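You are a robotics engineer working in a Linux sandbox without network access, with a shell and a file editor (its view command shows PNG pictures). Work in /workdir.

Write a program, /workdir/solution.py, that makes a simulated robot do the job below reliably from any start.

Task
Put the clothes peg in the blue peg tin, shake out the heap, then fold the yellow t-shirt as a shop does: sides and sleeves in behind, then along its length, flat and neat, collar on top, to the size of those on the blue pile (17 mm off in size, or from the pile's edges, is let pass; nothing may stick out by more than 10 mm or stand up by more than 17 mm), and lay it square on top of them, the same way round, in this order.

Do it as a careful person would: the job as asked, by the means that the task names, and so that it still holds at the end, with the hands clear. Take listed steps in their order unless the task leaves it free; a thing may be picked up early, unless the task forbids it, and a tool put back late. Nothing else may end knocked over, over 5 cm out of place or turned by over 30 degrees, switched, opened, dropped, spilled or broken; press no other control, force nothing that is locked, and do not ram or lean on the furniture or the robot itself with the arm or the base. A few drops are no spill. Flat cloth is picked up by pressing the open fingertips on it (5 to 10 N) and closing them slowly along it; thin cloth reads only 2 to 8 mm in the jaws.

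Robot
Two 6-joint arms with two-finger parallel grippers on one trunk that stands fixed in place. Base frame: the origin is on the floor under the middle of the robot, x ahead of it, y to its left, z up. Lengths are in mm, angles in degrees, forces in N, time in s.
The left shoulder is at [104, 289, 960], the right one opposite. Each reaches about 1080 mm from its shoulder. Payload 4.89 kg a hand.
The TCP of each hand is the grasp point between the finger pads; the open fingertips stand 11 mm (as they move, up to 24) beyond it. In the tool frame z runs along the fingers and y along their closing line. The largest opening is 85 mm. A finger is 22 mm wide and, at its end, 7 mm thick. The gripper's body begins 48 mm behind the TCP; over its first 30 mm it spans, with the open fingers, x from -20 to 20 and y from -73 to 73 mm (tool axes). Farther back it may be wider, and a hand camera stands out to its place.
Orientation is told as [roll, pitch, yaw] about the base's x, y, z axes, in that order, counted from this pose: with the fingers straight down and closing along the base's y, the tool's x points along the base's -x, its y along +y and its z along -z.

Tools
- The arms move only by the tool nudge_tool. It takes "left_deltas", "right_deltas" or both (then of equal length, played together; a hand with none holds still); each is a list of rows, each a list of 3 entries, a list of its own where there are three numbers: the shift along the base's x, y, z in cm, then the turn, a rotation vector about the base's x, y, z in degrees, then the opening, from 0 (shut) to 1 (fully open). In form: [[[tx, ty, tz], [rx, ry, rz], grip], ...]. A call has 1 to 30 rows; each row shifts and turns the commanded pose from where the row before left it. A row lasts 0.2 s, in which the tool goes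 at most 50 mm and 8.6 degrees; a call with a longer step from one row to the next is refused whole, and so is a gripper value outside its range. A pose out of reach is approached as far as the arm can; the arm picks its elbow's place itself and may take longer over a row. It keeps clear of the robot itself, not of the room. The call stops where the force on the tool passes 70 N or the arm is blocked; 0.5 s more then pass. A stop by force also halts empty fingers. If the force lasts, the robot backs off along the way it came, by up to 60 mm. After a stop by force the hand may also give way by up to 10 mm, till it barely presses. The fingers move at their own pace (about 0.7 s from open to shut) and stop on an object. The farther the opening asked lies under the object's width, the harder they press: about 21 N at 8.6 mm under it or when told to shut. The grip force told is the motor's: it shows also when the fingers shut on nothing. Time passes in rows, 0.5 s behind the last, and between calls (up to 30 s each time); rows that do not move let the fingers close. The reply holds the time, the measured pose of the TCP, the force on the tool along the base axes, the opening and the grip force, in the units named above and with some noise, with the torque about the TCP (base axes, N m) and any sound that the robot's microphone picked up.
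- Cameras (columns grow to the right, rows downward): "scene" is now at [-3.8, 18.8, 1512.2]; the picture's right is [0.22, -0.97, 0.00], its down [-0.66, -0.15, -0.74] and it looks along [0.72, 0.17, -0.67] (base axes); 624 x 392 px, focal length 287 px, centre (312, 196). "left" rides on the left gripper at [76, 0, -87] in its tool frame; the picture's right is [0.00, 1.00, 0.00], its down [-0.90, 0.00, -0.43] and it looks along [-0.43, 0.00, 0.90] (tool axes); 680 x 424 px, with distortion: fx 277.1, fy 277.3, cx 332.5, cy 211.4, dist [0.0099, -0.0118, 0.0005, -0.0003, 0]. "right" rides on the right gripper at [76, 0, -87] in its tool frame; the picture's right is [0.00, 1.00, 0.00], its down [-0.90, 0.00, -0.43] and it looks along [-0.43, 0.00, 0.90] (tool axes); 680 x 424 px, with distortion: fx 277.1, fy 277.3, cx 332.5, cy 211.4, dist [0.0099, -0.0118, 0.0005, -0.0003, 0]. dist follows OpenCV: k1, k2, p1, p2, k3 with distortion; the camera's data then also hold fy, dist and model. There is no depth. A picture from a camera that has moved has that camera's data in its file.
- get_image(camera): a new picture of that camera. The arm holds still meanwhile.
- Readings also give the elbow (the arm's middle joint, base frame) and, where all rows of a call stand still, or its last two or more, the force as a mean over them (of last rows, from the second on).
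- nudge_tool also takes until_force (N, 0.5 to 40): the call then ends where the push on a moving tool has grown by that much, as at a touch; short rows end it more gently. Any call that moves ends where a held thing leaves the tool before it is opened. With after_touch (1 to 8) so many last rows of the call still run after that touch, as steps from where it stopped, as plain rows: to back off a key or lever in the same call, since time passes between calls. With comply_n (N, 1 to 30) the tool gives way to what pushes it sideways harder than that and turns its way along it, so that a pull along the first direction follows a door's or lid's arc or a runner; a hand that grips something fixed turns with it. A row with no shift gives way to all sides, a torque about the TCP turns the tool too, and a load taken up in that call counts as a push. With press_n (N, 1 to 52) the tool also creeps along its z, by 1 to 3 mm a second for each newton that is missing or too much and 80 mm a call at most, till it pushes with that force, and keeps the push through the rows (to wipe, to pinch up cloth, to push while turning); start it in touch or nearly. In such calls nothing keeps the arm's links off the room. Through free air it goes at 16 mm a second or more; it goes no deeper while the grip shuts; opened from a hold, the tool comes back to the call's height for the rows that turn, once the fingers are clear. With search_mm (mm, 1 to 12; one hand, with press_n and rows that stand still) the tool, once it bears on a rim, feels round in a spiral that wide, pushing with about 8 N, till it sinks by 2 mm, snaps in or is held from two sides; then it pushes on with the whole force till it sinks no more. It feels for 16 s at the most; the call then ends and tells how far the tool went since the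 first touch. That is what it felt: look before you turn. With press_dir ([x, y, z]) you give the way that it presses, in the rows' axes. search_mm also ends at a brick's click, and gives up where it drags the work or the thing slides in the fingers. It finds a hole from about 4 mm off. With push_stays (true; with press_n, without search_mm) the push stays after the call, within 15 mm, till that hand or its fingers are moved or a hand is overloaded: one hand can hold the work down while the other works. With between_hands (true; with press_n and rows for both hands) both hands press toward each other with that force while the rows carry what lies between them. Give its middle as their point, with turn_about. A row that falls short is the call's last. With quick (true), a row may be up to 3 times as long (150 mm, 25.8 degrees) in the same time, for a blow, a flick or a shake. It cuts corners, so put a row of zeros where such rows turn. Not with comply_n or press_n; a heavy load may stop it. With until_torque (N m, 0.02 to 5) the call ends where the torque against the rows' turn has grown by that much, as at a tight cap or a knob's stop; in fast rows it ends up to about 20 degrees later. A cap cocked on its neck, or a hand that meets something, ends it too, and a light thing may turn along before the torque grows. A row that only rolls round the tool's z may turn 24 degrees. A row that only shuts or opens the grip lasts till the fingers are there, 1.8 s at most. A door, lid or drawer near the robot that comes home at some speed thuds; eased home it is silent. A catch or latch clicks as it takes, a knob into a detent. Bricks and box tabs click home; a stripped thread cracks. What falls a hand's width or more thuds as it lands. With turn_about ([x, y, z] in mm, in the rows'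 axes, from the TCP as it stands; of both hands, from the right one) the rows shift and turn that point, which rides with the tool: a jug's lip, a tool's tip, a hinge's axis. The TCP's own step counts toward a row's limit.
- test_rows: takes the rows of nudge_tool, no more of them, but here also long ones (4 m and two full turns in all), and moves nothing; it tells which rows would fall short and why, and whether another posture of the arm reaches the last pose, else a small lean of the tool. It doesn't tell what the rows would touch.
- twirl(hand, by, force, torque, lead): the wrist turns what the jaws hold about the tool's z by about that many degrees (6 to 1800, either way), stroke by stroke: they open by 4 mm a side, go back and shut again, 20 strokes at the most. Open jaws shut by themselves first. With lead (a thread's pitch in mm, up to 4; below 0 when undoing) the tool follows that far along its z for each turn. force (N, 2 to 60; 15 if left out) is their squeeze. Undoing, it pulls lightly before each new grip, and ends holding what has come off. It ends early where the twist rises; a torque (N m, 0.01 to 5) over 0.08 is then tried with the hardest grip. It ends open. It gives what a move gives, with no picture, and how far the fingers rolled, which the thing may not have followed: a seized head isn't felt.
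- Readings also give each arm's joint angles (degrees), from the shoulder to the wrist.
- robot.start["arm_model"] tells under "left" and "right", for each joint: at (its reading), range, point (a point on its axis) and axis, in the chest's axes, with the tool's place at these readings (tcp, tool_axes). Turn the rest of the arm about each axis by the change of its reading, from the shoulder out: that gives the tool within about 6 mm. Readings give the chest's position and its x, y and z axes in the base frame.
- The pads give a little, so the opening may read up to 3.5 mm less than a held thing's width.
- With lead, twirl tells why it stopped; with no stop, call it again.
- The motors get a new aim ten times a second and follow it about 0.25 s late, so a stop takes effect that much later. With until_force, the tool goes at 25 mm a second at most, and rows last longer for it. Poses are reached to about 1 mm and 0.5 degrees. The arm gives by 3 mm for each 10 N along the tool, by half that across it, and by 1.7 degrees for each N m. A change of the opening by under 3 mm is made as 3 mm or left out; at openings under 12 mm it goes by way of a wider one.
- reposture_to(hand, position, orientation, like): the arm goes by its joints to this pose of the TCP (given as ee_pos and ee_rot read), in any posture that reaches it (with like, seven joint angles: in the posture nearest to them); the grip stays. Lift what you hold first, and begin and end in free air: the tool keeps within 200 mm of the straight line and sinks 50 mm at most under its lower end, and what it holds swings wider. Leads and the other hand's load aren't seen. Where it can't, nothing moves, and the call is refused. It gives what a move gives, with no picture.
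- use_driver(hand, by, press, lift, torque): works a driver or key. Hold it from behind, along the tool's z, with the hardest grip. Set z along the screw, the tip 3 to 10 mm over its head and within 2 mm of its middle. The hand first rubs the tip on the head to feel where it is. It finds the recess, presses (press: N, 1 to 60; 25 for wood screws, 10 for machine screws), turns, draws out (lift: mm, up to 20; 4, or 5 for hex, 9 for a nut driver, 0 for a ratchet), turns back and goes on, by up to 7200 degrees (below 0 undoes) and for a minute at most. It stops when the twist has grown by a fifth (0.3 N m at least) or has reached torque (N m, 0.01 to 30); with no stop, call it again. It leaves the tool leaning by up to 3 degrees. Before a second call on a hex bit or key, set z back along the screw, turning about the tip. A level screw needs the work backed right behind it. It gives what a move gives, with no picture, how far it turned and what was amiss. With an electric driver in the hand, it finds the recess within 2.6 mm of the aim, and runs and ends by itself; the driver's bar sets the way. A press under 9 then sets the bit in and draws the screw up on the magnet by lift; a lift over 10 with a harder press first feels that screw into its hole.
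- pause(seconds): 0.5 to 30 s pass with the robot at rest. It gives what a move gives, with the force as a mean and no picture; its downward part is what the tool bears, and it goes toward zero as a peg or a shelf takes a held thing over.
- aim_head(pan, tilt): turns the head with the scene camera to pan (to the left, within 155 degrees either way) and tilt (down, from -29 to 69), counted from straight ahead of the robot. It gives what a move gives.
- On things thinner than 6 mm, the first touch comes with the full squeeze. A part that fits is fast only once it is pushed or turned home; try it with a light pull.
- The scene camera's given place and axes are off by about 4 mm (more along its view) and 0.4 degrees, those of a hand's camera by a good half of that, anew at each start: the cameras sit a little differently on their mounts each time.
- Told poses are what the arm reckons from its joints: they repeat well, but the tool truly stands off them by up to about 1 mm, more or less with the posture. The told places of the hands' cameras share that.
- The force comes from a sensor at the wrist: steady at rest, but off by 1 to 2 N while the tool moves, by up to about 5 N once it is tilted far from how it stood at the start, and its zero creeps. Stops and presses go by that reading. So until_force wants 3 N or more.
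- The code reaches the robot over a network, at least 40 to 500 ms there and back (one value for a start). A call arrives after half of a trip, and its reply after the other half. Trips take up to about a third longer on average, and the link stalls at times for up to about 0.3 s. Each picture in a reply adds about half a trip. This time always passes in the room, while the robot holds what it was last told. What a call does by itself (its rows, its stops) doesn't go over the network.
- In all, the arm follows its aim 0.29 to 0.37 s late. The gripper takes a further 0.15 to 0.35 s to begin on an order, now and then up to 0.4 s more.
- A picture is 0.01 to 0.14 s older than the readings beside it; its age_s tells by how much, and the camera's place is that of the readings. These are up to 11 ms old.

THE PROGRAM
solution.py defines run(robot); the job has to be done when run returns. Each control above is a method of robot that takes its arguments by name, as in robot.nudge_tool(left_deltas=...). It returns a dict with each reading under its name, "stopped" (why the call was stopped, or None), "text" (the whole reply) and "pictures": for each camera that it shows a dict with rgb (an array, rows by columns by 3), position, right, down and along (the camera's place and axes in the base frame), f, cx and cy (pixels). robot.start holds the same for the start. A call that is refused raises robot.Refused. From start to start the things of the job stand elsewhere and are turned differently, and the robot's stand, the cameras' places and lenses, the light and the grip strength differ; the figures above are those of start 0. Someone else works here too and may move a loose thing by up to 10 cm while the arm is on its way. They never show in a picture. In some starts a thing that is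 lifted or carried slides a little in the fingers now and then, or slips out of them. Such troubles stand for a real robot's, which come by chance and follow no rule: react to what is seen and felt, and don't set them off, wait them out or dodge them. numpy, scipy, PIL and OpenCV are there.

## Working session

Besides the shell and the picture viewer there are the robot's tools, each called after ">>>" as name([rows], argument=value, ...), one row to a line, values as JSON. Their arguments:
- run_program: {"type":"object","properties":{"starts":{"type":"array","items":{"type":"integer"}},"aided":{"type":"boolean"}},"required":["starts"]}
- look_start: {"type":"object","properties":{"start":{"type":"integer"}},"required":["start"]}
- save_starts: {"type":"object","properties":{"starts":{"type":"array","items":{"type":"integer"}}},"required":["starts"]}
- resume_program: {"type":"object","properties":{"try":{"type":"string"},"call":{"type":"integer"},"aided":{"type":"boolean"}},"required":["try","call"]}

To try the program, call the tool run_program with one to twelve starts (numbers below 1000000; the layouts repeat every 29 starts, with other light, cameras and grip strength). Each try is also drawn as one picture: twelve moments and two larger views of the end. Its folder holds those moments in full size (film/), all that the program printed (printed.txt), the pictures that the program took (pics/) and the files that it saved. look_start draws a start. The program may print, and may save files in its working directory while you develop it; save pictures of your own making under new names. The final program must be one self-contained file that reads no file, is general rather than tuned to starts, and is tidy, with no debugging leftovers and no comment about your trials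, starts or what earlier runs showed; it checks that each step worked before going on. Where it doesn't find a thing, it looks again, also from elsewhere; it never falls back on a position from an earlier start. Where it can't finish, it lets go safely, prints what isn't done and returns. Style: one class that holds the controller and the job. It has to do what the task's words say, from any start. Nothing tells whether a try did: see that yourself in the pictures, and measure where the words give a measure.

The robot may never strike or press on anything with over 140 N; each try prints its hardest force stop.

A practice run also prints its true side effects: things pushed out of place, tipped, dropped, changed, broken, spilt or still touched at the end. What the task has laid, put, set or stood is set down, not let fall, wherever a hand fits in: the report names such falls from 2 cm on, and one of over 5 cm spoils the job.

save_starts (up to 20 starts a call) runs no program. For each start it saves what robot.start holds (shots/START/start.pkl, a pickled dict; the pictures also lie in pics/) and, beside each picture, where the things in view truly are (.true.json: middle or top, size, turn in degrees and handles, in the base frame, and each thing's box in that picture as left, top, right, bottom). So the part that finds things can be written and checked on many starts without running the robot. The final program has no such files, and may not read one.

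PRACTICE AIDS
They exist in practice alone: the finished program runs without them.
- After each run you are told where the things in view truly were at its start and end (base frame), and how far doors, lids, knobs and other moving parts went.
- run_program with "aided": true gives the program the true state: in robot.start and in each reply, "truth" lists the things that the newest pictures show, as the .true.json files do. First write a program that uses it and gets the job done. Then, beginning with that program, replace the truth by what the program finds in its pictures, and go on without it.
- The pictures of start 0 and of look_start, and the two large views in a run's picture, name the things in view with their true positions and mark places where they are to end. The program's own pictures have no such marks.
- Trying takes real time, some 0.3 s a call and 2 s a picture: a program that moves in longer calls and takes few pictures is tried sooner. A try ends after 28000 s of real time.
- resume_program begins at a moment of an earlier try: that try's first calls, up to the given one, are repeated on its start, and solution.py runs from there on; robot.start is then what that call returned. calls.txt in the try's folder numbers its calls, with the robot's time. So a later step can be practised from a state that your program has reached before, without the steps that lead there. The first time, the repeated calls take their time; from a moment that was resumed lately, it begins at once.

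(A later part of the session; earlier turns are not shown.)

```bash
cd /workdir; sed -n 1,520p dev/src.py
```

```text
"""Put the peg in its tin, shake out the t-shirt, fold it as a shop does and lay it on the pile.

Lengths are in mm and angles in degrees. A hand's pose is six numbers: the place of its shut
fingertips, its yaw, and the horizontal vector by which it leans from the vertical. A place on the
shirt is (u, v): u sideways from its middle, v down from the corners of its neck.
"""
import cv2
import numpy as np
from scipy import ndimage
from scipy.spatial.transform import Rotation

HANDS = ('left', 'right')
SIDE = {'left': 1, 'right': -1}
OTHER = {'left': 'right', 'right': 'left'}
DOWN = np.diag([-1., 1., -1.])
UP = np.array([0., 0., 1.])
TIP = 24.                 # shut fingertips beyond the TCP
SPAN = 85.                # largest opening
REACH_MARGIN = 20.
ARM_GAP = 14.
NEAR_EDGE = 606.          # least x at which a pinch has the table under it
LEAN_STEPS = np.array([(0, 0, 0, 0, x, y) for x in (0, -1, 1) for y in (0, -1, 1)], float)

# The map of the table top that the pictures are laid on.
CELL = 2.
ORIGIN = np.array([500., -640.])
GRID = np.stack(np.meshgrid(ORIGIN[0] + CELL * np.arange(340), ORIGIN[1] + CELL * np.arange(670), indexing='ij'), -1)

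# Half the outline of the spread shirt, from the middle of the neck round to the hem.
NECK, SHOULDER, CUFF_TOP, CUFF_LOW, ARMPIT, HEM = np.array(
    [(52, 0), (137, 42), (251, 113), (196, 197), (157, 182), (154, 422)], float)
HALF_OUTLINE = np.array([(0, 15), (28, 11), NECK, (62, 9), SHOULDER, CUFF_TOP, CUFF_LOW, ARMPIT, HEM])
OUTLINE = np.vstack([HALF_OUTLINE, HALF_OUTLINE[:0:-1] * (-1, 1)])
PRINT = np.array([6., 137.])
WIDTH, LENGTH = 189., 229.      # of a folded shirt
OVERHANG = 54.                  # of the collar beyond the table's edge, where it is gripped


def unit(vector):
    vector = np.asarray(vector, float)
    return vector / max(np.linalg.norm(vector), 1e-9)


def heading(angle):
    return np.array([np.cos(np.radians(angle)), np.sin(np.radians(angle))])


def angle_of(vector):
    return float(np.degrees(np.arctan2(vector[1], vector[0])))


def wrap(angle):
    return (angle + 180) % 360 - 180


def tool_axes(poses):
    """The tool's axes, as columns, for each pose."""
    poses = np.atleast_2d(poses)
    zero = np.zeros(len(poses))
    lean = Rotation.from_rotvec(np.c_[-poses[:, 5], poses[:, 4], zero], degrees=True)
    return (lean * Rotation.from_rotvec(np.c_[zero, zero, poses[:, 3]], degrees=True)).as_matrix() @ DOWN


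def to_table(frame, uv):
    """Shirt places on the table; a frame is the neck's place and the way that the collar points."""
    return frame[:2] + np.asarray(uv, float) @ np.array([heading(frame[2] + 90), -heading(frame[2])])


def to_shirt(frame, xy):
    return (np.asarray(xy, float) - frame[:2]) @ np.array([heading(frame[2] + 90), -heading(frame[2])]).T


def sample(image, xy):
    """A map's values at places on the table."""
    index = (np.asarray(xy, float) - ORIGIN) / CELL
    values = ndimage.map_coordinates(image.astype(np.float32), index.reshape(-1, 2).T, order=1, mode='nearest')
    return values.reshape(index.shape[:-1])


def project(picture, points):
    """Pixel columns and rows of points in the base frame."""
    rays = np.asarray(points, float) - picture['position']
    depth = np.maximum(rays @ picture['along'], 1e-3)
    x, y = rays @ picture['right'] / depth, rays @ picture['down'] / depth
    if 'dist' in picture:
        k1, k2, p1, p2, k3 = picture['dist']
        r2 = np.minimum(x * x + y * y, 2.5)
        scale = 1 + r2 * (k1 + r2 * (k2 + r2 * k3))
        x, y = (x * scale + 2 * p1 * x * y + p2 * (r2 + 2 * x * x),
                y * scale + p1 * (r2 + 2 * y * y) + 2 * p2 * x * y)
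    return picture['cx'] + picture['f'] * x, picture['cy'] + picture.get('fy', picture['f']) * y


def lay_on_map(picture, image, height):
    """An image of this picture laid on the map at a height, and where the open fingers leave it free."""
    column, row = project(picture, np.dstack([GRID, np.full(GRID.shape[:2], height)]))
    seen = (column > 1) & (column < image.shape[1] - 2) & (row > 1) & (row < image.shape[0] - 2)
    x, y = np.abs(column - picture['cx']) / picture['f'], (row - picture['cy']) / picture['f']
    seen &= ~((y > 0.12) & (x > 0.30) & (x < 0.56 + 1.45 * np.maximum(y - 0.2, 0)) | (y > 0.56))
    return cv2.remap(image.astype(np.float32), column.astype(np.float32), row.astype(np.float32), cv2.INTER_LINEAR), seen


def shirt_masks(picture):
    """The pixels of the shirt, and those of the green print on its front."""
    red, green, blue = np.moveaxis(cv2.GaussianBlur(picture['rgb'], (0, 0), 0.7).astype(np.float32) + 1, -1, 0)
    yellow = (blue < 0.5 * red) & (green > 0.58 * red) & (green < 0.97 * red) & (red > 25) & (blue < 0.6 * green)
    leafy = (green > 0.97 * red) & (blue < 0.68 * green) & (green > 18)
    mask = cv2.morphologyEx((yellow | leafy & (green > 1.2 * red)).astype(np.uint8), cv2.MORPH_OPEN, np.ones((2, 2), np.uint8))
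    mask = cv2.morphologyEx(mask, cv2.MORPH_CLOSE, np.ones((3, 3), np.uint8))
    count, labels = cv2.connectedComponents(mask)
    area = np.bincount(labels[yellow], minlength=count)
    area[0] = 0
    mask = np.isin(labels, np.flatnonzero(area > max(40, 0.15 * area.max())))
    holes, count = ndimage.label(ndimage.binary_fill_holes(mask) & ~mask)
    for hole in range(1, count + 1):
        inside = holes == hole
        if inside.sum() < 30 or np.median(green[inside] / red[inside]) > 1.3 or leafy[inside].mean() > 0.5:
            mask |= inside
    return mask, mask & (green > 1.1 * red)


def largest(mask):
    labels, count = ndimage.label(mask)
    return labels == 1 + np.argmax(np.bincount(labels.ravel())[1:]) if count else mask


def signed_distance(mask):
    """Distance from a map's edge, below zero inside."""
    mask = mask.astype(np.uint8)
    outside = cv2.distanceTransform(1 - mask, cv2.DIST_L2, cv2.DIST_MASK_PRECISE)
    inside = cv2.distanceTransform(mask, cv2.DIST_L2, cv2.DIST_MASK_PRECISE)
    return CELL * (outside - inside + mask - 0.5)


def rim(polygon, step=6.):
    """Points along a polygon, with their outward normals."""
    points, normals = [], []
    for start, end in zip(polygon, np.roll(polygon, -1, 0)):
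        count = max(1, round(np.linalg.norm(end - start) / step))
        along = unit(end - start)
        points.append(start + (np.arange(count)[:, None] + 0.5) / count * (end - start))
        normals.append(np.tile([along[1], -along[0]], (count, 1)))
    return np.concatenate(points), np.concatenate(normals)


RIM, RIM_NORMALS = rim(OUTLINE)
COLLAR_WEIGHTS = (RIM[:, 1] < 100) * np.select([np.abs(RIM[:, 0]) < 75, np.abs(RIM[:, 0]) < 150], [2.5, 1.], 0.5)
SHOULDER_WEIGHTS = COLLAR_WEIGHTS * (np.abs(RIM[:, 0]) < 135)


def refine_frame(distance, frame, weights):
    """Move the outline onto the map's edge; gives the frame and the share of the outline that fits."""
    points, normals, weights = RIM[weights > 0], RIM_NORMALS[weights > 0], weights[weights > 0]
    for scale in (14, 10, 8, 6, 4, 4, 3):
        places = to_table(frame, points)
        outward = to_table(frame, normals) - frame[:2]
        miss = sample(distance, places)
        arm = places - places.mean(0)
        slopes = np.c_[outward, arm[:, 0] * outward[:, 1] - arm[:, 1] * outward[:, 0]]
        trust = weights / (1 + (miss / scale) ** 2) ** 2
        step = np.linalg.solve(slopes.T @ (trust[:, None] * slopes) + np.diag([.3, .3, 3e3]), -slopes.T @ (trust * miss))
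        lever = frame[:2] - places.mean(0)
        frame = frame + [step[0] - step[2] * lever[1], step[1] + step[2] * lever[0], np.degrees(step[2])]
    miss = sample(distance, to_table(frame, points))
    return frame, float(weights @ np.exp(-(miss / 4.5) ** 2) / weights.sum())


def find_frame(mask, weights):
    """Search the whole map for the weighted part of the outline; gives the best frame and its score."""
    points, normals, share = RIM[weights > 0], RIM_NORMALS[weights > 0], weights[weights > 0] / weights.sum()
    chest = np.array([(u, v) for u in range(-120, 121, 20) for v in (55, 75)], float)
    probes = np.concatenate([points - 6 * normals, points + 6 * normals, points + 14 * normals, chest])
    votes = np.concatenate([share, -share / 2, -share / 2, np.full(len(chest), 0.5 / len(chest))])
    coarse = cv2.resize(mask.astype(np.float32), None, fx=0.5, fy=0.5, interpolation=cv2.INTER_AREA)
    cells = np.argwhere(coarse > 0)
    low, high = cells.min(0), cells.max(0) + 1
    coarse = np.pad(coarse[low[0]:high[0], low[1]:high[1]], 15)
    middle, guesses = points.mean(0), []
    for angle in range(-180, 180, 4):
        turned = np.array([0., 0., angle])
        offsets = np.round(to_table(turned, probes - middle) / (2 * CELL)).astype(int)
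        radius = np.abs(offsets).max()
        kernel = np.zeros((2 * radius + 1, 2 * radius + 1), np.float32)
        np.add.at(kernel, tuple((offsets + radius).T), votes)
        response = cv2.filter2D(coarse, -1, kernel, borderType=cv2.BORDER_CONSTANT)
        best = np.unravel_index(response.argmax(), response.shape)
        place = ORIGIN + CELL / 2 + 2 * CELL * (low - 15 + best) - to_table(turned, middle)
        guesses.append((response[best], np.array([*place, angle])))
    distance, found = signed_distance(mask), []
    for _, guess in sorted(guesses, key=lambda entry: -entry[0])[:8]:
        frame, score = refine_frame(distance, guess, weights)
        found.append((frame, score * float(sample(mask, to_table(frame, chest)).mean())))
    return max(found, key=lambda entry: entry[1])


def find_hem(mask):
    """The corners of the edge that looks most like the hem, anticlockwise round the cloth, and its misfit."""
    smooth = cv2.resize(cv2.GaussianBlur(mask.astype(np.float32), (0, 0), 0.8), None, fx=2, fy=2) > 0.5
    border = max(cv2.findContours(smooth.astype(np.uint8), cv2.RETR_EXTERNAL, cv2.CHAIN_APPROX_NONE)[0], key=len)
    border = ndimage.gaussian_filter1d(ORIGIN + CELL / 2 * (border[:, 0, ::-1] - 0.5), 2, axis=0, mode='wrap')
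    run = np.cumsum(np.linalg.norm(border - np.roll(border, 1, 0), axis=1))
    border = np.c_[tuple(np.interp(np.arange(0, run[-1], 2.), run, column) for column in border.T)]
    before, after = border - np.roll(border, 12, 0), np.roll(border, -12, 0) - border
    bend = wrap(np.degrees(np.arctan2(after[:, 1], after[:, 0]) - np.arctan2(before[:, 1], before[:, 0])))
    corners = np.flatnonzero((bend > 40) & (bend == ndimage.maximum_filter1d(bend, 15, mode='wrap')))
    best = None, np.inf
    for first in corners:
        ahead = np.roll(border, -first, 0)
        for count in (corners - first) % len(border):
            chord = np.linalg.norm(ahead[count] - ahead[0])
            if not 200 < chord < 335 or 2 * count > 1.3 * chord or len(border) < count + 100:
                continue
            local = to_shirt(np.array([*ahead[0], angle_of(ahead[count] - ahead[0]) - 90]), ahead)
            skews = np.abs(local[-40:, 0]).mean(), np.abs(local[count:count + 40, 0] - chord).mean()
            misfit = local[:count, 1].std() + min(skews) / 4 + max(skews) / 16 + abs(chord - 2 * HEM[0]) / 22
            if misfit < best[1]:
                best = ahead[[0, count]], float(misfit)
    return best


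def edge_along(mask, start, way, reach):
    """How far from a place on the cloth its edge lies in a direction."""
    steps = np.arange(0., reach, 0.5)
    outside = sample(mask, start + steps[:, None] * way) < 0.5
    return float(steps[np.argmax(outside)]) if outside.any() else float(reach)


def within_corner(mask, corner):
    """The place for a pinch in a corner of the cloth."""
    return corner + 27 * unit(GRID[mask & (np.linalg.norm(GRID - corner, axis=-1) < 45)].mean(0) - corner)


def box_of(mask):
    """Middle, width, length and direction of the length of the least rectangle round a map."""
    middle, size, angle = cv2.minAreaRect(GRID[mask].astype(np.float32))
    if size[0] > size[1]:
        return np.array(middle), size[1] + CELL / 2, size[0] + CELL / 2, angle
    return np.array(middle), size[0] + CELL / 2, size[1] + CELL / 2, angle + 90


class ShirtFolder:
    """The controller of both arms and the job that they do."""

    HANG = np.array([780., 80., 1390.])      # where one hand holds up the shirt
    PINCH_GRIP = 0.4

    def __init__(self, robot):
        self.robot = robot
        self.reading = robot.start
        chest = np.array(robot.start['chest position'], float)
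        self.base = {hand: chest + robot.start['arm_model'][hand]['point'][0] for hand in HANDS}
        self.pose = {hand: self.measured(hand, 0.) for hand in HANDS}
        self.grip = {hand: min(1., round(self.opening(hand) / SPAN, 1)) for hand in HANDS}
        self.holding = set()
        self.table, self.edge = 740., 598.
        self.pile = None

    # ------------------------------------------------------------------ the arms

    def opening(self, hand):
        return self.reading[hand + '_opening']

    def force(self, hand):
        return np.array(self.reading[hand + '_wrist_force'], float)

    def measured(self, hand, near_yaw):
        """The hand's pose as the newest reading tells it."""
        axes = Rotation.from_euler('xyz', self.reading[hand + '_ee_rot'], degrees=True).as_matrix() @ DOWN
        lean = -unit(axes[:2, 2]) * np.degrees(np.arccos(np.clip(-axes[2, 2], -1, 1)))
        upright = Rotation.from_rotvec([lean[1], -lean[0], 0], degrees=True).as_matrix() @ axes
        yaw = near_yaw + wrap(angle_of(upright[:2, 1]) - 90 - near_yaw)
        return np.array([*(self.reading[hand + '_ee_pos'] + TIP * axes[:, 2]), yaw, *lean])

    def balls(self, hand, poses, grip):
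        """Centres and radii of balls that cover fingers (the first four), hand, wrist and forearm, and the spare reach."""
        poses = np.atleast_2d(poses)
        axes = tool_axes(poses)
        outer = poses[:, :3] - (TIP + 242) * axes[:, :, 2] - self.base[hand]
        radius = np.maximum(np.hypot(outer[:, 0], outer[:, 1]), 135)
        swivel = np.arctan2(outer[:, 1], outer[:, 0]) + SIDE[hand] * np.arcsin(134 / radius)
        across = np.c_[-np.sin(swivel), np.cos(swivel), 0 * swivel]
        link = np.cross(axes[:, :, 2], across)
        inner = outer - 100 * link / np.linalg.norm(link, axis=1, keepdims=True)
        end = inner + SIDE[hand] * 134 * across
        length = np.linalg.norm(end, axis=1, keepdims=True)
        bend = np.arccos(np.clip((392 ** 2 + length ** 2 - 425 ** 2) / (2 * 392 * length), -1, 1))
        forearm = (np.cross(end, across) * np.sin(bend) - end * np.cos(bend)) / length
        arm = np.stack([(outer + inner) / 2, inner, (inner + end) / 2] + [end + back * forearm for back in (0, 80, 160, 240)], 1)
        half = grip * SPAN / 2
        fingers = [(0, side * (half + out), -back, 13) for out, back in ((2, 12), (12, 45)) for side in (1, -1)]
        knuckles = [(0, side * (28 + 0.55 * half), -87, 22) for side in (1, -1)]
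        housing = [(76, 0, -111, 28), (0, 0, -120, 42), (0, 0, -165, 42), (0, 0, -215, 46), (0, 0, -266, 46), (0, 0, -295, 46)]
        tool = np.array(fingers + knuckles + housing, float)
        centres = np.concatenate([poses[:, None, :3] + np.einsum('mij,nj->mni', axes, tool[:, :3]), arm + self.base[hand]], 1)
        return centres, np.append(tool[:, 3], (52, 65, 58, 58, 54, 54, 54)), 817 - length[:, 0]

    def clearance(self, poses, grips):
        """The gap between the arms for pairs of poses."""
        (left, left_radii, _), (right, right_radii, _) = (self.balls(hand, poses[hand], grips[hand]) for hand in HANDS)
        gaps = np.linalg.norm(left[:, :, None] - right[:, None], axis=-1) - left_radii[:, None] - right_radii
        return gaps.min((1, 2))

    def homeward(self, hand, place):
        return unit(self.base[hand][:2] - place[:2])

    def eased(self, wishes, bends, grips):
        """Poses near the wished ones, leaned until they are in reach, off the table and apart; None if there are none."""
        poses = {hand: np.append(wishes[hand][:4], wishes[hand][4:] + bends[hand]) for hand in wishes}
        for size in (8., 2.):
            for _ in range(20):
                trials, costs, faults, balls = {}, {}, {}, {}
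                for hand in HANDS:
                    trials[hand] = poses[hand] + size * LEAN_STEPS if hand in poses else self.pose[hand][None]
                    balls[hand], radii, spare = self.balls(hand, trials[hand], grips[hand])
                    lowest = (balls[hand][:, 4:, 2] - radii[4:] + 200 * (balls[hand][:, 4:, 0] + radii[4:] < self.edge)).min(1) - self.table
                    faults[hand] = (hand in poses) * (np.maximum(REACH_MARGIN - spare, 0) + np.maximum(14 - lowest, 0))
                    costs[hand] = ((trials[hand] - wishes.get(hand, trials[hand]))[:, 4:] ** 2).sum(1) / 150
                gaps = np.linalg.norm(balls['left'][:, None, :, None] - balls['right'][None, :, None], axis=-1) - radii - radii[:, None]
                fault = faults['left'][:, None] + faults['right'] + np.maximum(ARM_GAP - gaps.min((2, 3)), 0)
                best = np.unravel_index(np.argmin(costs['left'][:, None] + costs['right'] + 5 * fault), fault.shape)
                poses = {hand: trials[hand][index] for hand, index in zip(HANDS, best) if hand in poses}
                if not any(best):
                    break
        return poses if fault[best] < 6 else None

    def plan(self, ways, step):
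        """Poses and grips, row by row, through waypoints that give any of at, by, yaw, lean and grip.

        A lean is a vector, or a number of degrees toward the arm's base.
        """
        wishes = {hand: self.pose[hand] for hand in ways}
        poses = {hand: [self.pose[hand]] for hand in ways}
        grips = {hand: [self.grip[hand]] for hand in ways}
        for stage in zip(*ways.values()):
            goals, count, grip = {}, 1, dict(self.grip)
            for hand, way in zip(ways, stage):
                goal = goals[hand] = wishes[hand].copy()
                goal[:3] = np.add(way.get('at', goal[:3]), way.get('by', 0.))
                goal[3] = way.get('yaw', goal[3])
                lean = way.get('lean', goal[4:])
                goal[4:] = lean * self.homeward(hand, goal) if np.isscalar(lean) else lean
                grip[hand] = way.get('grip', grips[hand][-1])
                change = goal - wishes[hand]
                count = max(count, int(np.ceil(max(np.linalg.norm(change[:3]) / step, np.linalg.norm(change[3:]) / 7.6))))
            starts = wishes
            for share in np.linspace(0, 1, count + 1)[1:]:
                bends = {hand: (poses[hand][-1] - wishes[hand])[4:] for hand in ways}
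                wishes = {hand: starts[hand] + share * (goals[hand] - starts[hand]) for hand in ways}
                row = wishes
                if any(self.balls(hand, row[hand], 0.)[2] < REACH_MARGIN for hand in ways) or self.clearance({**self.pose, **row}, grip) < ARM_GAP:
                    row = self.eased(wishes, bends, grip)
                if row is None:
                    raise RuntimeError('a place is out of reach')
                parts = max(int(max(np.linalg.norm(shift) / 49.5, np.linalg.norm(turn) / 8.4)) + 1
                            for shift, turn in (self.steps([poses[hand][-1], row[hand]]) for hand in ways))
                for hand in ways:
                    poses[hand] += list(np.linspace(poses[hand][-1], row[hand], parts + 1)[1:])
                    grips[hand] += [grip[hand]] * parts
        return {hand: np.array(poses[hand]) for hand in ways}, grips

    @staticmethod
    def steps(poses):
        """The shifts of the TCP and the turns between successive poses."""
        poses = np.array(poses)
        axes = tool_axes(poses)
        turns = Rotation.from_matrix(axes[1:] @ axes[:-1].transpose(0, 2, 1)).as_rotvec(degrees=True)
        return np.diff(poses[:, :3] - TIP * axes[:, :, 2], axis=0), turns

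    def send(self, poses, grips, **options):
        """Play planned rows. Gives False where a touch that was asked for ended them."""
        total = len(next(iter(poses.values()))) - 1
        for first in range(0, total, 30):
            last = min(first + 30, total)
            rows = {}
            for hand in poses:
                shifts, turns = self.steps(poses[hand][first:last + 1])
                rows[hand + '_deltas'] = [[(shift / 10).tolist(), turn.tolist(), float(grip)]
                                          for shift, turn, grip in zip(shifts, turns, grips[hand][first + 1:])]
            self.reading = self.robot.nudge_tool(**rows, **options)
            cut = bool(self.reading['stopped']) or 'out of reach' in self.reading['text']
            for hand in poses:
                self.pose[hand] = poses[hand][last].copy()
                found = self.measured(hand, self.pose[hand][3])
                if cut or np.linalg.norm(found[:3] - self.pose[hand][:3]) > 12:
                    self.pose[hand] = found
                elif 'press_n' in options:
                    self.pose[hand][:3] = found[:3] - 0.3 * options['press_n'] * UP
                if not cut:
                    self.grip[hand] = grips[hand][last]
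                if self.grip[hand] > 0:
                    self.holding.discard(hand)
            if any(self.opening(hand) < 0.8 for hand in self.holding):
                raise RuntimeError('something slipped out of the fingers')
            if cut and ('until_force' in options or 'quick' in options):
                return False
            if cut:
                raise RuntimeError('a move was cut short: %s' % (self.reading['stopped'] or 'out of reach'))
        return True

    def move(self, ways, step=48., **options):
        return self.send(*self.plan(ways, step), **options)

    def flick(self, hands, shifts):
        """Quick rows of shifts: across the line between the hands, outward along it, and up."""
        path = np.cumsum([(0, 0, 0)] + shifts, 0)
        angle = self.held_line()[1]
        poses = {hand: self.pose[hand] + np.c_[path[:, :2] @ [heading(angle - 90), SIDE[hand] * heading(angle)], path[:, 2], 0 * path]
                 for hand in hands}
        self.send(poses, {hand: [self.grip[hand]] * len(path) for hand in hands}, quick=True)

    def travel(self, goals, before=(), after=()):
        """Take empty hands to their goals, one after the other where they would meet on the way."""
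        options = [{hand: [goal] for hand, goal in goals.items()}]
        if len(goals) == 2:
            options += [{first: [goals[first], {}], OTHER[first]: [{}, goals[OTHER[first]]]} for first in HANDS]
        for option in options:
            try:
                rows = self.plan({hand: [*before, *ways, *after] for hand, ways in option.items()}, 48.)
            except RuntimeError:
                continue
            return self.send(*rows)
        raise RuntimeError('the hands find no way to their places')

    # ------------------------------------------------------------------ looking

    def picture(self, camera):
        return self.robot.get_image(camera=camera)['pictures'][camera]

    def pictures_from(self, places):
        """Raise the hands, open, over places (x, y, height above the table) and take their pictures."""
        goals = {hand: dict(at=(x, y, self.table + height), yaw=0., lean=(-6., 0.), grip=1.)
                 for hand, (x, y, height) in places.items()}
        low = min(self.pose[hand][2] for hand in places) < self.table + 90
        self.travel(goals, before=[dict(by=25 * UP), dict(by=48 * UP)] if low else [])
        return [self.picture(hand) for hand in places]

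    def look(self, left=(695, 310, 370), right=(660, 30, 370), height=4.):
        """Maps of the shirt and of its print, from both hands' cameras."""
        cloth, motif, views = 0., 0., 0
        for picture in self.pictures_from({hand: place for hand, place in zip(HANDS, (left, right)) if place}):
            maps, seen = lay_on_map(picture, np.dstack(shirt_masks(picture)), self.table + height)
            cloth, motif, views = cloth + seen * maps[..., 0], motif + seen * maps[..., 1], views + seen
        cloth = largest(cloth > 0.55 * np.maximum(views, 1))
        if cloth.sum() * CELL ** 2 < 8000:
            raise RuntimeError('the shirt is not in view')
        return cloth, cloth & (motif > 0.5 * views)

    def tints(self, picture, height):
        """Maps of what is much bluer than the table, and of what is browner."""
        colours, seen = lay_on_map(picture, cv2.GaussianBlur(picture['rgb'], (0, 0), 0.6), height)
        on_table = seen & (np.abs(GRID[..., 1]) < 600) & (GRID[..., 0] > 620)
        red, green, blue = np.moveaxis((colours + 2) / (np.median(colours[on_table], 0) + 2), -1, 0)
        return seen & (blue > 1.45 * red), seen & (red > 1.17 * green) & (red > 1.3 * blue)

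    @staticmethod
    def boxes(mask, widths, lengths):
        """The parts of a map whose rectangles have a width and a length in these ranges."""
        labels, _ = ndimage.label(mask)
        parts = (labels == label for label in np.flatnonzero(np.bincount(labels.ravel()) > 60) if label)
        found = ((part, box_of(part)) for part in parts)
        return [(part, box) for part, box in found if widths[0] < box[1] < widths[1] and lengths[0] < box[2] < lengths[1]]

    # ------------------------------------------------------------------ the peg

    def see_peg_and_tin(self, picture):
        """The rectangles of the peg and of the tin, each None where the picture does not show it."""
        tins = self.boxes(self.tints(picture, self.table + 26)[0], (75, 120), (105, 150))
        tin = max(tins, key=lambda entry: entry[0].sum())[1] if tins else None
        brown = ndimage.binary_closing(self.tints(picture, self.table + 8)[1] & (GRID[..., 1] < 640), iterations=2)
        pegs = [box for _, box in self.boxes(brown, (9, 30), (56, 90))]
        peg = min(pegs, key=lambda box: abs(box[1] - 17) + abs(box[2] - 73)) if pegs else None
        return peg, tin

    def find_peg_and_tin(self):
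        for place in ((860, 470, 260), (800, 400, 370), (700, 480, 300), (800, 250, 300)):
            peg, tin = self.see_peg_and_tin(self.pictures_from({'left': place})[0])
            if peg is not None and tin is not None:
                return peg, tin
        raise RuntimeError('the peg or its tin is not in view')

    def stow_peg(self):
        """Set the peg down in the tin, until a look shows it there."""
        for _ in range(6):
            peg, tin = self.find_peg_and_tin()
            offset = np.abs(to_shirt(np.array([*tin[0], tin[3]]), peg[0]))
            if offset[0] < tin[1] / 2 - 8 and offset[1] < tin[2] / 2 - 8:
                return
            try:
                if self.take_peg(peg):
                    self.set_peg_down(tin)
            except RuntimeError:
                self.let_go()
        raise RuntimeError('the peg did not get into the tin')

    def take_peg(self, peg):
        for _ in range(3):
            yaw = wrap(2 * peg[3]) / 2
            self.move({'left': [dict(at=(*peg[0], self.table + 70), yaw=yaw, lean=0, grip=1.)]})
            before, peg = peg, self.see_peg_and_tin(self.picture('left'))[0]
            if peg is None:
                return False
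            if np.linalg.norm(peg[0] - before[0]) < 12:
                break
        yaw += wrap(2 * (peg[3] - yaw)) / 2
        self.move({'left': [dict(at=(*peg[0], self.table + 45), yaw=yaw, grip=0.5), dict(by=-28 * UP)]})
        if self.move({'left': [dict(by=-30 * UP)]}, step=4., until_force=4.) or self.pose['left'][2] > self.table + 5:
            return False
        self.move({'left': [dict(by=4.5 * UP), dict(grip=0.)]})
        if not 8 < self.opening('left') < 24:
            self.move({'left': [dict(grip=0.5)]})
            return False
        self.holding.add('left')
        return True

    def set_peg_down(self, tin):
        yaw = self.pose['left'][3]
        self.move({'left': [dict(by=70 * UP), dict(at=(*tin[0], self.table + 110), yaw=yaw + wrap(2 * (tin[3] - yaw)) / 2)]})
        self.move({'left': [dict(at=(*tin[0], self.table + 45))]})
        self.move({'left': [dict(by=-48 * UP)]}, step=4., until_force=4.)
        self.move({'left': [dict(by=2 * UP), dict(grip=0.38)]})
```

```bash
cd /workdir; sed -n 520,930p dev/src.py
```

```text
        self.move({'left': [dict(by=2 * UP), dict(grip=0.38)]})

    # ------------------------------------------------------------------ the pile

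    def find_pile(self):
        """The frame of the pile's top shirt, at its middle, with its width and length."""
        for place in ((790, -290, 330), (700, -200, 370), (700, -420, 370)):
            blue = self.tints(self.pictures_from({'right': place})[0], self.table + 36)[0]
            found = self.boxes(ndimage.binary_opening(blue, iterations=2), (160, 230), (200, 280))
            if found:
                part, (middle, width, length, angle) = found[0]
                ends = [edge_along(part, middle, side * heading(angle), 160) for side in (1, -1)]
                self.pile = np.array([*middle, wrap(angle + 180 * (ends[1] < ends[0]))]), width, length
                return
        raise RuntimeError('the blue pile is not in view')

    # ------------------------------------------------------------------ pinching and carrying cloth

    def pinch_poses(self, hand, place, across, spin, strictness, lean):
        """Poses that put both fingertips on a place, with their costs; they should close along `across`."""
        swivel, tilt = (grid.ravel() for grid in np.meshgrid(np.arange(-180., 180., 15.), np.arange(-48., 49., 4.)))
        azimuth = angle_of(-self.homeward(hand, place))
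        yaw = azimuth + wrap(across - 90 + swivel - azimuth)
        ahead = heading(yaw).T
        edge = -9 * np.clip(tilt / 6, -1, 1)
        poses = np.c_[place[:2] + (edge * np.cos(np.radians(tilt)))[:, None] * ahead,
                      place[2] + 9 * np.abs(np.sin(np.radians(tilt))), yaw, tilt[:, None] * ahead]
        centres, radii, spare = self.balls(hand, poses, self.PINCH_GRIP)
        good = ((centres[:, 4:, 2] - radii[4:]).min(1) > place[2] + 18) & (spare > REACH_MARGIN + 3)
        good &= (np.abs(yaw - azimuth) < 150) & (np.abs(yaw + spin - azimuth) < 135)
        costs = (strictness * np.abs(wrap(2 * swivel)) / 2 + 0.6 * np.linalg.norm(poses[:, 4:] - lean, axis=1)
                 + 0.04 * np.abs(yaw - self.pose[hand][3]) + 0.04 * np.abs(yaw + spin - azimuth))
        order = [index for index in np.argsort(costs) if good[index]][:45]
        return poses[order], costs[order]

    def choose_pinch(self, places, across, spin=0., strictness=1., grip=PINCH_GRIP, lean=(0., 0.)):
        """The best poses for one hand or both at these places, or None."""
        found = {hand: self.pinch_poses(hand, np.asarray(places[hand], float), across, spin, strictness, lean) for hand in places}
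        if any(len(found[hand][1]) == 0 or places[hand][0] < NEAR_EDGE for hand in places):
            return None
        if len(found) == 1:
            return {hand: poses[0] for hand, (poses, _) in found.items()}
        left, right = (index.ravel() for index in np.indices([len(found[hand][1]) for hand in HANDS]))
        pairs = {'left': found['left'][0][left], 'right': found['right'][0][right]}
        gaps = self.clearance(pairs, dict.fromkeys(HANDS, grip))
        costs = found['left'][1][left] + found['right'][1][right] + np.maximum(30 - gaps, 0) + 1e4 * (gaps < 16)
        best = np.argmin(costs)
        return {hand: pairs[hand][best] for hand in HANDS} if costs[best] < 1e4 else None

    def pinch(self, poses, grip=PINCH_GRIP):
        """Press the open fingertips on the cloth and close them along it."""
        if poses is None:
            raise RuntimeError('the cloth is out of reach')
        self.travel({hand: dict(at=pose[:3] + 55 * UP, yaw=pose[3], lean=pose[4:], grip=grip) for hand, pose in poses.items()},
                    after=[dict(by=-40 * UP), dict(by=-10 * UP), dict(by=-4 * UP)])
        self.move({hand: [{}, {}, dict(grip=0.)] for hand in poses}, press_n=7., press_dir=[0., 0., -1.])
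        if any(self.opening(hand) < 0.8 for hand in poses):
            raise RuntimeError('a pinch caught no cloth')
        self.holding |= set(poses)

    def held_line(self):
        """The middle between the hands, the direction from the right to the left one and their distance."""
        left, right = (self.pose[hand][:3] for hand in HANDS)
        return (left + right) / 2, 90 + wrap(angle_of(left - right) - 90), float(np.linalg.norm(left - right))

    def carry(self, stations, step=48., release=None):
        """Take what both hands hold through stations of middle, direction, distance and lean, turning the hands along."""
        middle, start, distance = self.held_line()
        state = np.array([*middle, start, distance])
        ways = {hand: [] for hand in HANDS}
        for middle, angle, distance, lean in stations:
            goal = np.array([*middle, angle, distance])
            for state in np.linspace(state, goal, 2 + int(abs(goal[3] - state[3]) / 16.1))[1:]:
                for hand in HANDS:
                    place = state[:3] + np.append(SIDE[hand] * state[4] / 2 * heading(state[3]), 0)
                    ways[hand].append(dict(at=place, yaw=self.pose[hand][3] + state[3] - start, lean=lean))
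        for hand in HANDS if release else ():
            ways[hand].append(dict(grip=release))
        self.move(ways, step)

    def lay_down(self, end, way, angle, distance, length, drag):
        """Lay the hanging cloth on the table, drawing it along `way` until the hands are at `end`."""
        run = length + drag
        profile = ((run, length + 25), (run, length + 5), (run - 35, length - 20), (0.45 * run, 0.5 * length), (25, 42), (0, 20))
        self.carry([((*(end - back * heading(way)), self.table + up), angle, distance, 10.) for back, up in profile], 36., 0.45)

    def grasp_for(self, places, across, angle, strictness):
        """Pinches at two places from which the hands can turn on until their line is at an angle; None if there are none."""
        start = 90 + wrap(angle_of(places['left'] - places['right']) - 90)
        return self.choose_pinch({hand: (*places[hand], self.table + 1) for hand in HANDS}, across, angle - start, strictness)

    def hang(self, poses, length):
        """Lift the shirt by two pinches until it hangs, and shake it; gives the hands' distance."""
        self.pinch(poses)
        middle, start, distance = self.held_line()
        self.carry([(middle + 60 * UP, start, distance - 10, 15.),
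                    ((790, 140, self.table + length + 45), np.clip(start, 55, 110), distance - 22, 40.)])
        distance = self.pull_taut(4) - 6
        self.flick(HANDS, [(0, -3, 0), (0, -30, 90), (0, 0, 0), (0, 30, -120), (0, 0, 30), (0, 0, 0), (0, 0, 0)])
        return distance

    def print_faces_head(self):
        """Whether the head sees the print on the shirt that hangs from both hands."""
        picture = self.picture('scene')
        middle, angle, _ = self.held_line()
        corners = [middle + (*(out * heading(angle)), -down) for out in (-90, 90) for down in (20, 330)]
        columns, rows = (np.round(index).astype(int) for index in project(picture, corners))
        return shirt_masks(picture)[1][rows.min():rows.max(), columns.min():columns.max()].sum() > 15

    def lay_out(self, places, across, length, strictness, swap):
        """Shake the shirt by two places at one end, and lay it along the table's edge, face up.

        The left hand takes the left or farther place. Swapping the hands turns the shirt end for end.
        """
        places = sorted(places, key=lambda place: -place @ (0.6, 1))
        poses = swap and self.grasp_for(dict(zip(HANDS, places[::-1])), across, 0., strictness)
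        distance = self.hang(poses or self.grasp_for(dict(zip(HANDS, places)), across, 0., strictness), length)
        side = -1 if self.print_faces_head() else 1
        self.lay_down(np.array([795., 180 + side * (length - 195)]), 90. * side, 0., distance, length, 20.)

    def pull_taut(self, steps):
        """Part the hands until the cloth between them pulls; gives their distance."""
        way = np.append(heading(self.held_line()[1]), 0)
        slack = (self.force('right') - self.force('left')) @ way / 2
        for _ in range(steps):
            self.move({hand: [dict(by=6 * SIDE[hand] * way)] for hand in HANDS})
            if (self.force('right') - self.force('left')) @ way / 2 - slack > 1.2:
                break
        return self.held_line()[2]

    def let_go(self):
        """Lower whatever the hands still hold onto the table, and open them."""
        self.holding.clear()
        holders = [hand for hand in HANDS if self.grip[hand] == 0 and self.opening(hand) >= 0.8 and self.pose[hand][2] > self.table + 60]
        if len(holders) == 2:
            self.lay_down(np.array([660., 160.]), 180., 90., min(self.held_line()[2], 440.) - 10, 320., 0.)
        elif holders:
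            hand = holders[0]
            self.move({OTHER[hand]: [dict(grip=0.5)]})
            self.pictures_from({OTHER[hand]: (620, 130 + 330 * SIDE[OTHER[hand]], 330)})
            self.move({hand: [dict(at=(900, 130, max(self.pose[hand][2], self.table + 400)), yaw=0., lean=40),
                              dict(at=(680, 130, self.table + 30), lean=15)]})
        self.move({hand: [dict(grip=max(self.grip[hand], 0.5))] for hand in HANDS})

    # ------------------------------------------------------------------ shaking out

    def loose_end(self, cloth):
        """The place on the end that sticks out farthest from the heap, and the way that it points."""
        depth = -signed_distance(cloth)
        core = depth > min(45., 0.7 * depth.max())
        beyond = signed_distance(core) * cloth * (GRID[..., 0] > NEAR_EDGE + 12)
        end = GRID[np.unravel_index(np.argmax(beyond), beyond.shape)]
        place = within_corner(cloth, end)
        return place, angle_of(end - place)

    def sideways(self, hand, lean=80.):
        """The hand pointing ahead and inward, nearly level, with its fingers side by side."""
        yaw = -45. * SIDE[hand]
        return dict(yaw=yaw, lean=-lean * heading(yaw))

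    def waiting(self, hand):
        return dict(at=self.HANG + (-203, 213 * SIDE[hand], -414), grip=1., **self.sideways(hand))

    def lowest_point(self, hand):
        """The lowest end of the hanging shirt, from its outlines in the head's and this hand's pictures."""
        ranges = [np.arange(low, high, 6.) for low, high in zip(self.HANG[:2] - 150, self.HANG[:2] + (190, 150))]
        voxels = np.stack(np.meshgrid(*ranges, np.arange(self.table + 60, self.HANG[2] - 120, 6.)), -1).reshape(-1, 3)
        for picture in (self.picture('scene'), self.picture(hand)):
            mask = shirt_masks(picture)[0]
            column, row = (np.round(index).astype(int) for index in project(picture, voxels))
            inside = (column >= 0) & (column < mask.shape[1]) & (row >= 0) & (row < mask.shape[0])
            voxels = voxels[inside][mask[row[inside], column[inside]]]
        if len(voxels) < 30:
            raise RuntimeError('the shirt does not hang from the hand')
        bottom = np.sort(voxels[:, 2])[2]
        low = voxels[voxels[:, 2] < bottom + 8]
        seed = low[np.argmin(np.linalg.norm(low - np.median(low, 0), axis=1))]
        near = voxels[(voxels[:, 2] < bottom + 26) & (np.linalg.norm(voxels[:, :2] - seed[:2], axis=1) < 35)]
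        return np.array([*near[:, :2].mean(0), max(bottom, self.table + 160)])

    def bite_lowest(self, hand):
        """Take the lowest end of the shirt that the other hand holds up; tells whether it is held."""
        ahead = tool_axes(self.pose[hand])[0, :, 2]
        self.move({hand: [dict(at=self.lowest_point(hand) + 10 * UP - 86 * ahead)]})
        bite = self.lowest_point(hand) + 18 * UP + 27 * ahead
        self.move({hand: [dict(at=bite - 70 * ahead), dict(at=bite), dict(grip=0.)]}, step=35.)
        if self.opening(hand) < 0.8:
            self.move({hand: [dict(by=-90 * ahead, grip=1.), self.waiting(hand)]})
            return False
        self.holding.add(hand)
        return True

    def shake_out(self, cloth):
        """Lift the heap by an end, take the end that hangs lowest, shake the shirt between them and lay it down."""
        place, across = self.loose_end(cloth)
        holder = 'left' if place[1] > 60 else 'right'
        self.move({OTHER[holder]: [self.waiting(OTHER[holder])]})
        self.pinch(self.choose_pinch({holder: (*place, self.table + 2)}, across, strictness=0.2))
        self.move({holder: [dict(by=130 * UP), dict(at=self.HANG, **self.sideways(holder))]})
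        for turn in range(5):
            taker = OTHER[holder]
            self.flick([holder], [(0, 0, 90), (0, 0, -90)] * 2 + [(0, 0, 0)] * 3)
            if not self.bite_lowest(taker):
                continue
            if self.held_line()[2] > 385 - 15 * turn:
                break
            self.move({holder: [dict(grip=1.)]})
            rest = self.waiting(holder)
            self.move({holder: [dict(at=(*rest['at'][:2], self.HANG[2])), rest], taker: [dict(by=150 * UP), dict(at=self.HANG)]})
            holder = taker
        else:
            raise RuntimeError('no two far ends of the shirt were caught')
        middle, _, distance = self.held_line()
        centre_y = max(115., self.pile[0][1] + 395)
        ways = {hand: [] for hand in HANDS}
        for share in (1 / 3, 2 / 3, 1.):
            centre = middle + share * ((850, centre_y, self.table + 345) - middle)
            arm = distance / 2 * np.array([0, *heading(90 * (1 - share) * SIDE[holder])])
            for hand in HANDS:
                ways[hand].append(dict(at=centre + SIDE[hand] * arm, **self.sideways(hand, 80 - 35 * share)))
        self.move(ways)
        distance = self.pull_taut(6) - 20
        self.flick(HANDS, [(0, -10, 0)] + [(70, 0, 0), (-70, 0, 0), (-70, 0, 0), (70, 0, 0)] * 2 + [(0, 0, 0)] * 3
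                   + [(0, -50, 100), (0, 0, 0), (0, 50, -140), (0, -50, 140), (0, 0, 0), (0, 50, -140), (0, 0, 40), (0, 0, 0)])
        self.lay_down(np.array([650., centre_y]), 180., 90., distance, 300., 10.)

    def lay_by_shoulders(self, cloth, frame, face_up):
        """Lay the shirt out from a hold at its shoulders, which frees the hem."""
        insides = to_table(frame, [(125, 72), (-125, 72)])
        places = [inside + (max(edge_along(cloth, inside, heading(frame[2]), 50), 20) - 22) * heading(frame[2]) for inside in insides]
        self.lay_out(places, frame[2], 360., 0.3, not face_up and abs(wrap(frame[2] + 90)) < 30)

    def lay_by_hem(self, cloth, corners, face_up):
        """Lay the shirt out from a hold at its hem, which frees the collar."""
        along = angle_of(corners[1] - corners[0])
        self.lay_out([within_corner(cloth, corner) for corner in corners], along + 90, 390., 0.15, face_up and abs(along) < 30)

    def flat_frame(self, cloth, motif, corners):
        """The frame of the shirt if it lies spread along the table's edge, face up; else None."""
        if corners is None or motif.sum() * CELL ** 2 < 1100:
            return None
        middle = GRID[largest(motif)].mean(0)
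        angle = angle_of(middle - corners.mean(0))
        guess = np.array([*to_table(np.array([*middle, angle]), -PRINT), angle])
        frame, score = refine_frame(signed_distance(cloth), guess, SHOULDER_WEIGHTS)
        hem = np.abs(to_shirt(frame, corners))
        flat = score > 0.62 and (np.abs(hem - HEM) < (30, 24)).all() and (np.abs(to_shirt(frame, middle) - PRINT) < 16).all()
        return frame if flat and abs(wrap(frame[2] + 90)) < 25 else None

    def spread(self):
        """Get the shirt to lie flat and face up along the table's edge; gives its frame and its hem's corners."""
        self.robot.aim_head(pan=5, tilt=28)
        tried = []
        for attempt in range(20):
            try:
                cloth, motif = self.look() if attempt else self.look(left=(830, 250, 300), right=(790, -130, 300))
                face_up = motif.sum() * CELL ** 2 > 900
                corners, misfit = find_hem(cloth)
                frame = self.flat_frame(cloth, motif, corners)
                if frame is not None and misfit < 6.5:
                    return frame, corners
                frame, score = find_frame(cloth, COLLAR_WEIGHTS)
                choices = ['hem'] * (misfit < 6.5) + ['shoulders'] * (score > 0.595) + ['hem'] * (misfit < 13)
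                step = next((step for step in choices if attempt and tried[-2:] != [step] * 2 and (tried[-1] != step or len(set(choices)) == 1)), 'ends')
                tried.append(step)
                if step == 'hem':
                    self.lay_by_hem(cloth, corners, face_up)
                elif step == 'shoulders':
                    self.lay_by_shoulders(cloth, frame, face_up)
                else:
                    self.shake_out(cloth)
            except RuntimeError:
                self.let_go()
        raise RuntimeError('the shirt did not come to lie flat')

    # ------------------------------------------------------------------ folding

    def withdraw(self, grip):
        """Open both hands a little and draw them out of the cloth along their fingers."""
        backs = {hand: -tool_axes(self.pose[hand])[0, :, 2] for hand in HANDS}
        self.move({hand: [dict(grip=grip)] for hand in HANDS})
        self.move({hand: [dict(by=25 * backs[hand]), dict(by=35 * backs[hand] + 20 * UP)] for hand in HANDS}, step=20.)

    def fold_first_side(self, frame, corners):
        """Lift the shirt by its near fold line and lay it face down, collar to the robot, so that this side falls on its back."""
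        far, near = corners
        along = unit(far - near)
        places = {'left': near + (HEM[0] - WIDTH / 2) * along + 15 * heading(frame[2]), 'right': to_table(frame, (-WIDTH / 2, 40))}
        distance = self.hang(self.grasp_for(places, angle_of(along), 0., 1.), 335.)
        end = np.array([self.edge + 40 - OVERHANG + distance / 2, -5.])
        profile = ((345, 355), (345, 335), (300, 300), (150, 160), (20, 34), (0, 14))
        self.carry([((*(end + (0, back)), self.table + up), 0., distance, 0.) for back, up in profile], 32.)
        self.snap()
        self.move({hand: [dict(grip=0.25), dict(by=(0, -10, 20)), dict(by=(0, -10, 30))] for hand in HANDS})

    def snap(self):
        pass

    def side_edge(self, cloth, frame, side, stations):
        """Where the cloth ends on one side of its middle line, at places along it."""
        return np.array([side * edge_along(cloth, to_table(frame, (0, v)), side * heading(frame[2] + 90), 300) for v in stations])

    def end_edge(self, cloth, frame, end, stations):
        """Where the cloth ends toward the collar (-1) or away from it (1), at places across it."""
        return np.array([150 + end * edge_along(cloth, to_table(frame, (u, 150)), -end * heading(frame[2]), 330) for u in stations])

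    def strip_frame(self, cloth, sides):
        """The frame of the face-down shirt from its hem and from those of its sides that are folded."""
        frame = np.array([self.edge - OVERHANG, GRID[cloth][:, 1].min() + 100, 180.])
        stations = np.arange(90., 381., 15.)
        middles = np.mean([self.side_edge(cloth, frame, side, stations) - side * WIDTH / 2 for side in sides], 0)
        slope, offset = np.polyfit(stations, middles, 1)
        frame = np.array([*to_table(frame, (offset, 0)), frame[2] - np.degrees(np.arctan(slope))])
        return np.array([*to_table(frame, (0, np.median(self.end_edge(cloth, frame, 1, range(-70, 71, 20))) - HEM[1])), frame[2]])

    def fold_second_side(self, cloth):
        """Take the cuff and the hem's corner of the side that still lies open, and turn it onto the back."""
        frame = self.strip_frame(cloth, [1])
        uv = to_shirt(frame, GRID[cloth]) * (-1, 1)
        tip = uv[np.argmax(uv @ (1, -0.1))]
        corner = uv[np.argmax(uv @ (1, 1) * (uv[:, 1] > 330))]
        held = {'left': corner + (-14, -15), 'right': tip + (-26, 20)}
        self.pinch(self.choose_pinch({hand: (*to_table(frame, held[hand] * (-1, 1)), self.table + 1) for hand in HANDS}, frame[2] + 90, strictness=0.5))
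        ways = {hand: [] for hand in HANDS}
        for hand, (u, v) in held.items():
            radius = u - WIDTH / 2
            for angle in (25, 55, 90, 125, 155, 180):
                out, rise = heading(angle)
                reach = radius - (8 if out > 0 else 27)
                height = max(0.8 * (radius - 17) * rise, 16.)
                ways[hand].append(dict(at=(*to_table(frame, (-WIDTH / 2 - reach * out, v)), self.table + height)))
        self.move(ways, step=24.)
        self.snap()
        self.move({hand: [dict(grip=0.25), dict(by=(0, -10, 20)), dict(by=(0, -10, 30))] for hand in HANDS})

    def fold_length(self, cloth):
        """Grip the shoulders where they overhang the table, draw the strip nearer, and turn the collar over onto the hem."""
        frame = self.strip_frame(cloth, [1, -1])
        ahead, angle = -heading(frame[2]), wrap(frame[2] - 90)
        depth = (self.edge - 5 - frame[0]) / ahead[0]
        sides = [self.side_edge(cloth, frame, side, [depth + 20, depth + 35]).mean() for side in (1, -1)]
        middle, distance = to_table(frame, (np.mean(sides), depth)), sides[0] - sides[1] - 36
        goals = {hand: dict(at=(*(middle + SIDE[hand] * distance / 2 * heading(angle) - 70 * ahead), self.table - 12),
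                            yaw=angle - 90 - 90 * SIDE[hand], lean=-88 * ahead, grip=0.9) for hand in HANDS}
        self.travel({hand: {**goal, 'by': 130 * UP} for hand, goal in goals.items()}, after=[dict(by=-130 * UP)])
        self.snap()
        self.move({hand: [dict(by=(*(70 * ahead), 0))] for hand in HANDS}, step=20.)
        self.snap()
        self.move({hand: [dict(by=8 * UP, grip=0.3), dict(by=6 * UP), dict(grip=0.)] for hand in HANDS})
        self.snap()
        if any(self.opening(hand) < 0.8 for hand in HANDS):
            raise RuntimeError('a grip caught no cloth')
        self.holding |= set(HANDS)
        radius = LENGTH - depth
        fold = middle + 35 * ahead
        path = [(-radius, 12, 88), (-radius + 25, 0.4 * radius, 75), (-0.55 * radius, 0.7 * radius, 55), (0, 0.85 * radius, 30),
                (0.5 * radius, 0.62 * radius, 10), (radius - 40, 60, -5), (radius - 12, 26, -10)]
        self.carry([((*(fold + out * ahead), self.table + up), angle, distance, -lean * ahead) for out, up, lean in path[:4]], 26.)
        self.snap()
        self.carry([((*(fold + out * ahead), self.table + up), angle, distance, -lean * ahead) for out, up, lean in path[4:]], 26.)
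        self.snap()
        self.move({hand: [dict(grip=0.3), dict(by=(*(20 * ahead), 10)), dict(by=(*(45 * ahead), 8)), dict(by=30 * UP)] for hand in HANDS}, step=16.)

    def packet_frame(self, cloth):
        """The frame of the folded shirt, level with its collar, with its widths along it and its length."""
        middle = GRID[cloth].mean(0)
        frame = np.array([middle[0] + 110, middle[1], 0.])
        stations = np.arange(50., 191., 14.)
        edges = np.array([self.side_edge(cloth, frame, side, stations) for side in (1, -1)])
        slope, offset = np.polyfit(stations, edges.mean(0), 1)
        frame = np.array([*to_table(frame, (offset, 0)), frame[2] - np.degrees(np.arctan(slope))])
        top, bottom = np.percentile(to_shirt(frame, GRID[cloth])[:, 1], [0.05, 99.8])
        return np.array([*to_table(frame, (0, top)), frame[2]]), edges[0] - edges[1], bottom - top

    # ------------------------------------------------------------------ onto the pile

    def lay_on_pile(self, cloth):
        """Pinch all layers at both sides below the shoulders, and lay the packet on the pile."""
        frame, _, length = self.packet_frame(cloth)
        pile, top, v = self.pile[0], self.table + 42, 66.
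        places = {hand: to_table(frame, (self.side_edge(cloth, frame, SIDE[hand], [v])[0] - 12 * SIDE[hand], v)) for hand in HANDS}
        self.pinch(self.choose_pinch({hand: (*places[hand], self.table + 3) for hand in HANDS}, frame[2] + 90, wrap(pile[2] - frame[2]), grip=0.5), 0.5)
        self.snap()
        middle, start, distance = self.held_line()
        ahead, angle, hanging = heading(pile[2]), pile[2] + 90, length - v
        back = -heading(frame[2])
        self.carry([(middle + (*(out * back), up), start, distance, 10 * back) for out, up in ((8, 30), (0.7 * hanging, hanging), (hanging, hanging + 70))], 24.)
        self.snap()
        end = pile[:2] + (length / 2 - v) * ahead
        profile = ((hanging + 6, hanging + 25, 30), (hanging + 6, hanging + 2, 30), (0.5 * hanging, 0.55 * hanging, 35), (12, 52, 40), (-2, 30, 40), (0, 16, 40))
        self.carry([((*(end - out * ahead), top + up), angle, distance, -lean * ahead) for out, up, lean in profile[:2]], 30.)
        self.snap()
        self.carry([((*(end - out * ahead), top + up), angle, distance, -lean * ahead) for out, up, lean in profile[2:]], 20.)
        self.snap()
        self.move({hand: [dict(grip=0.4), dict(by=(*(12 * SIDE[hand] * heading(angle)), 15)), dict(by=40 * UP)] for hand in HANDS})

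    def look_at_strip(self):
        return self.look(left=(780, 220, 330), right=(680, 0, 330), height=6.)[0]

    def run(self):
        self.stow_peg()
        self.find_pile()
        self.fold_first_side(*self.spread())
        self.fold_second_side(self.look_at_strip())
        self.fold_length(self.look_at_strip())
        self.lay_on_pile(self.look(left=(720, 190, 250), right=(700, -50, 250), height=14.)[0])
        self.look(left=(700, 100, 370), right=(self.pile[0][0] - 10, self.pile[0][1], 300), height=54.)


def run(robot):
    ShirtFolder(robot).run()
```

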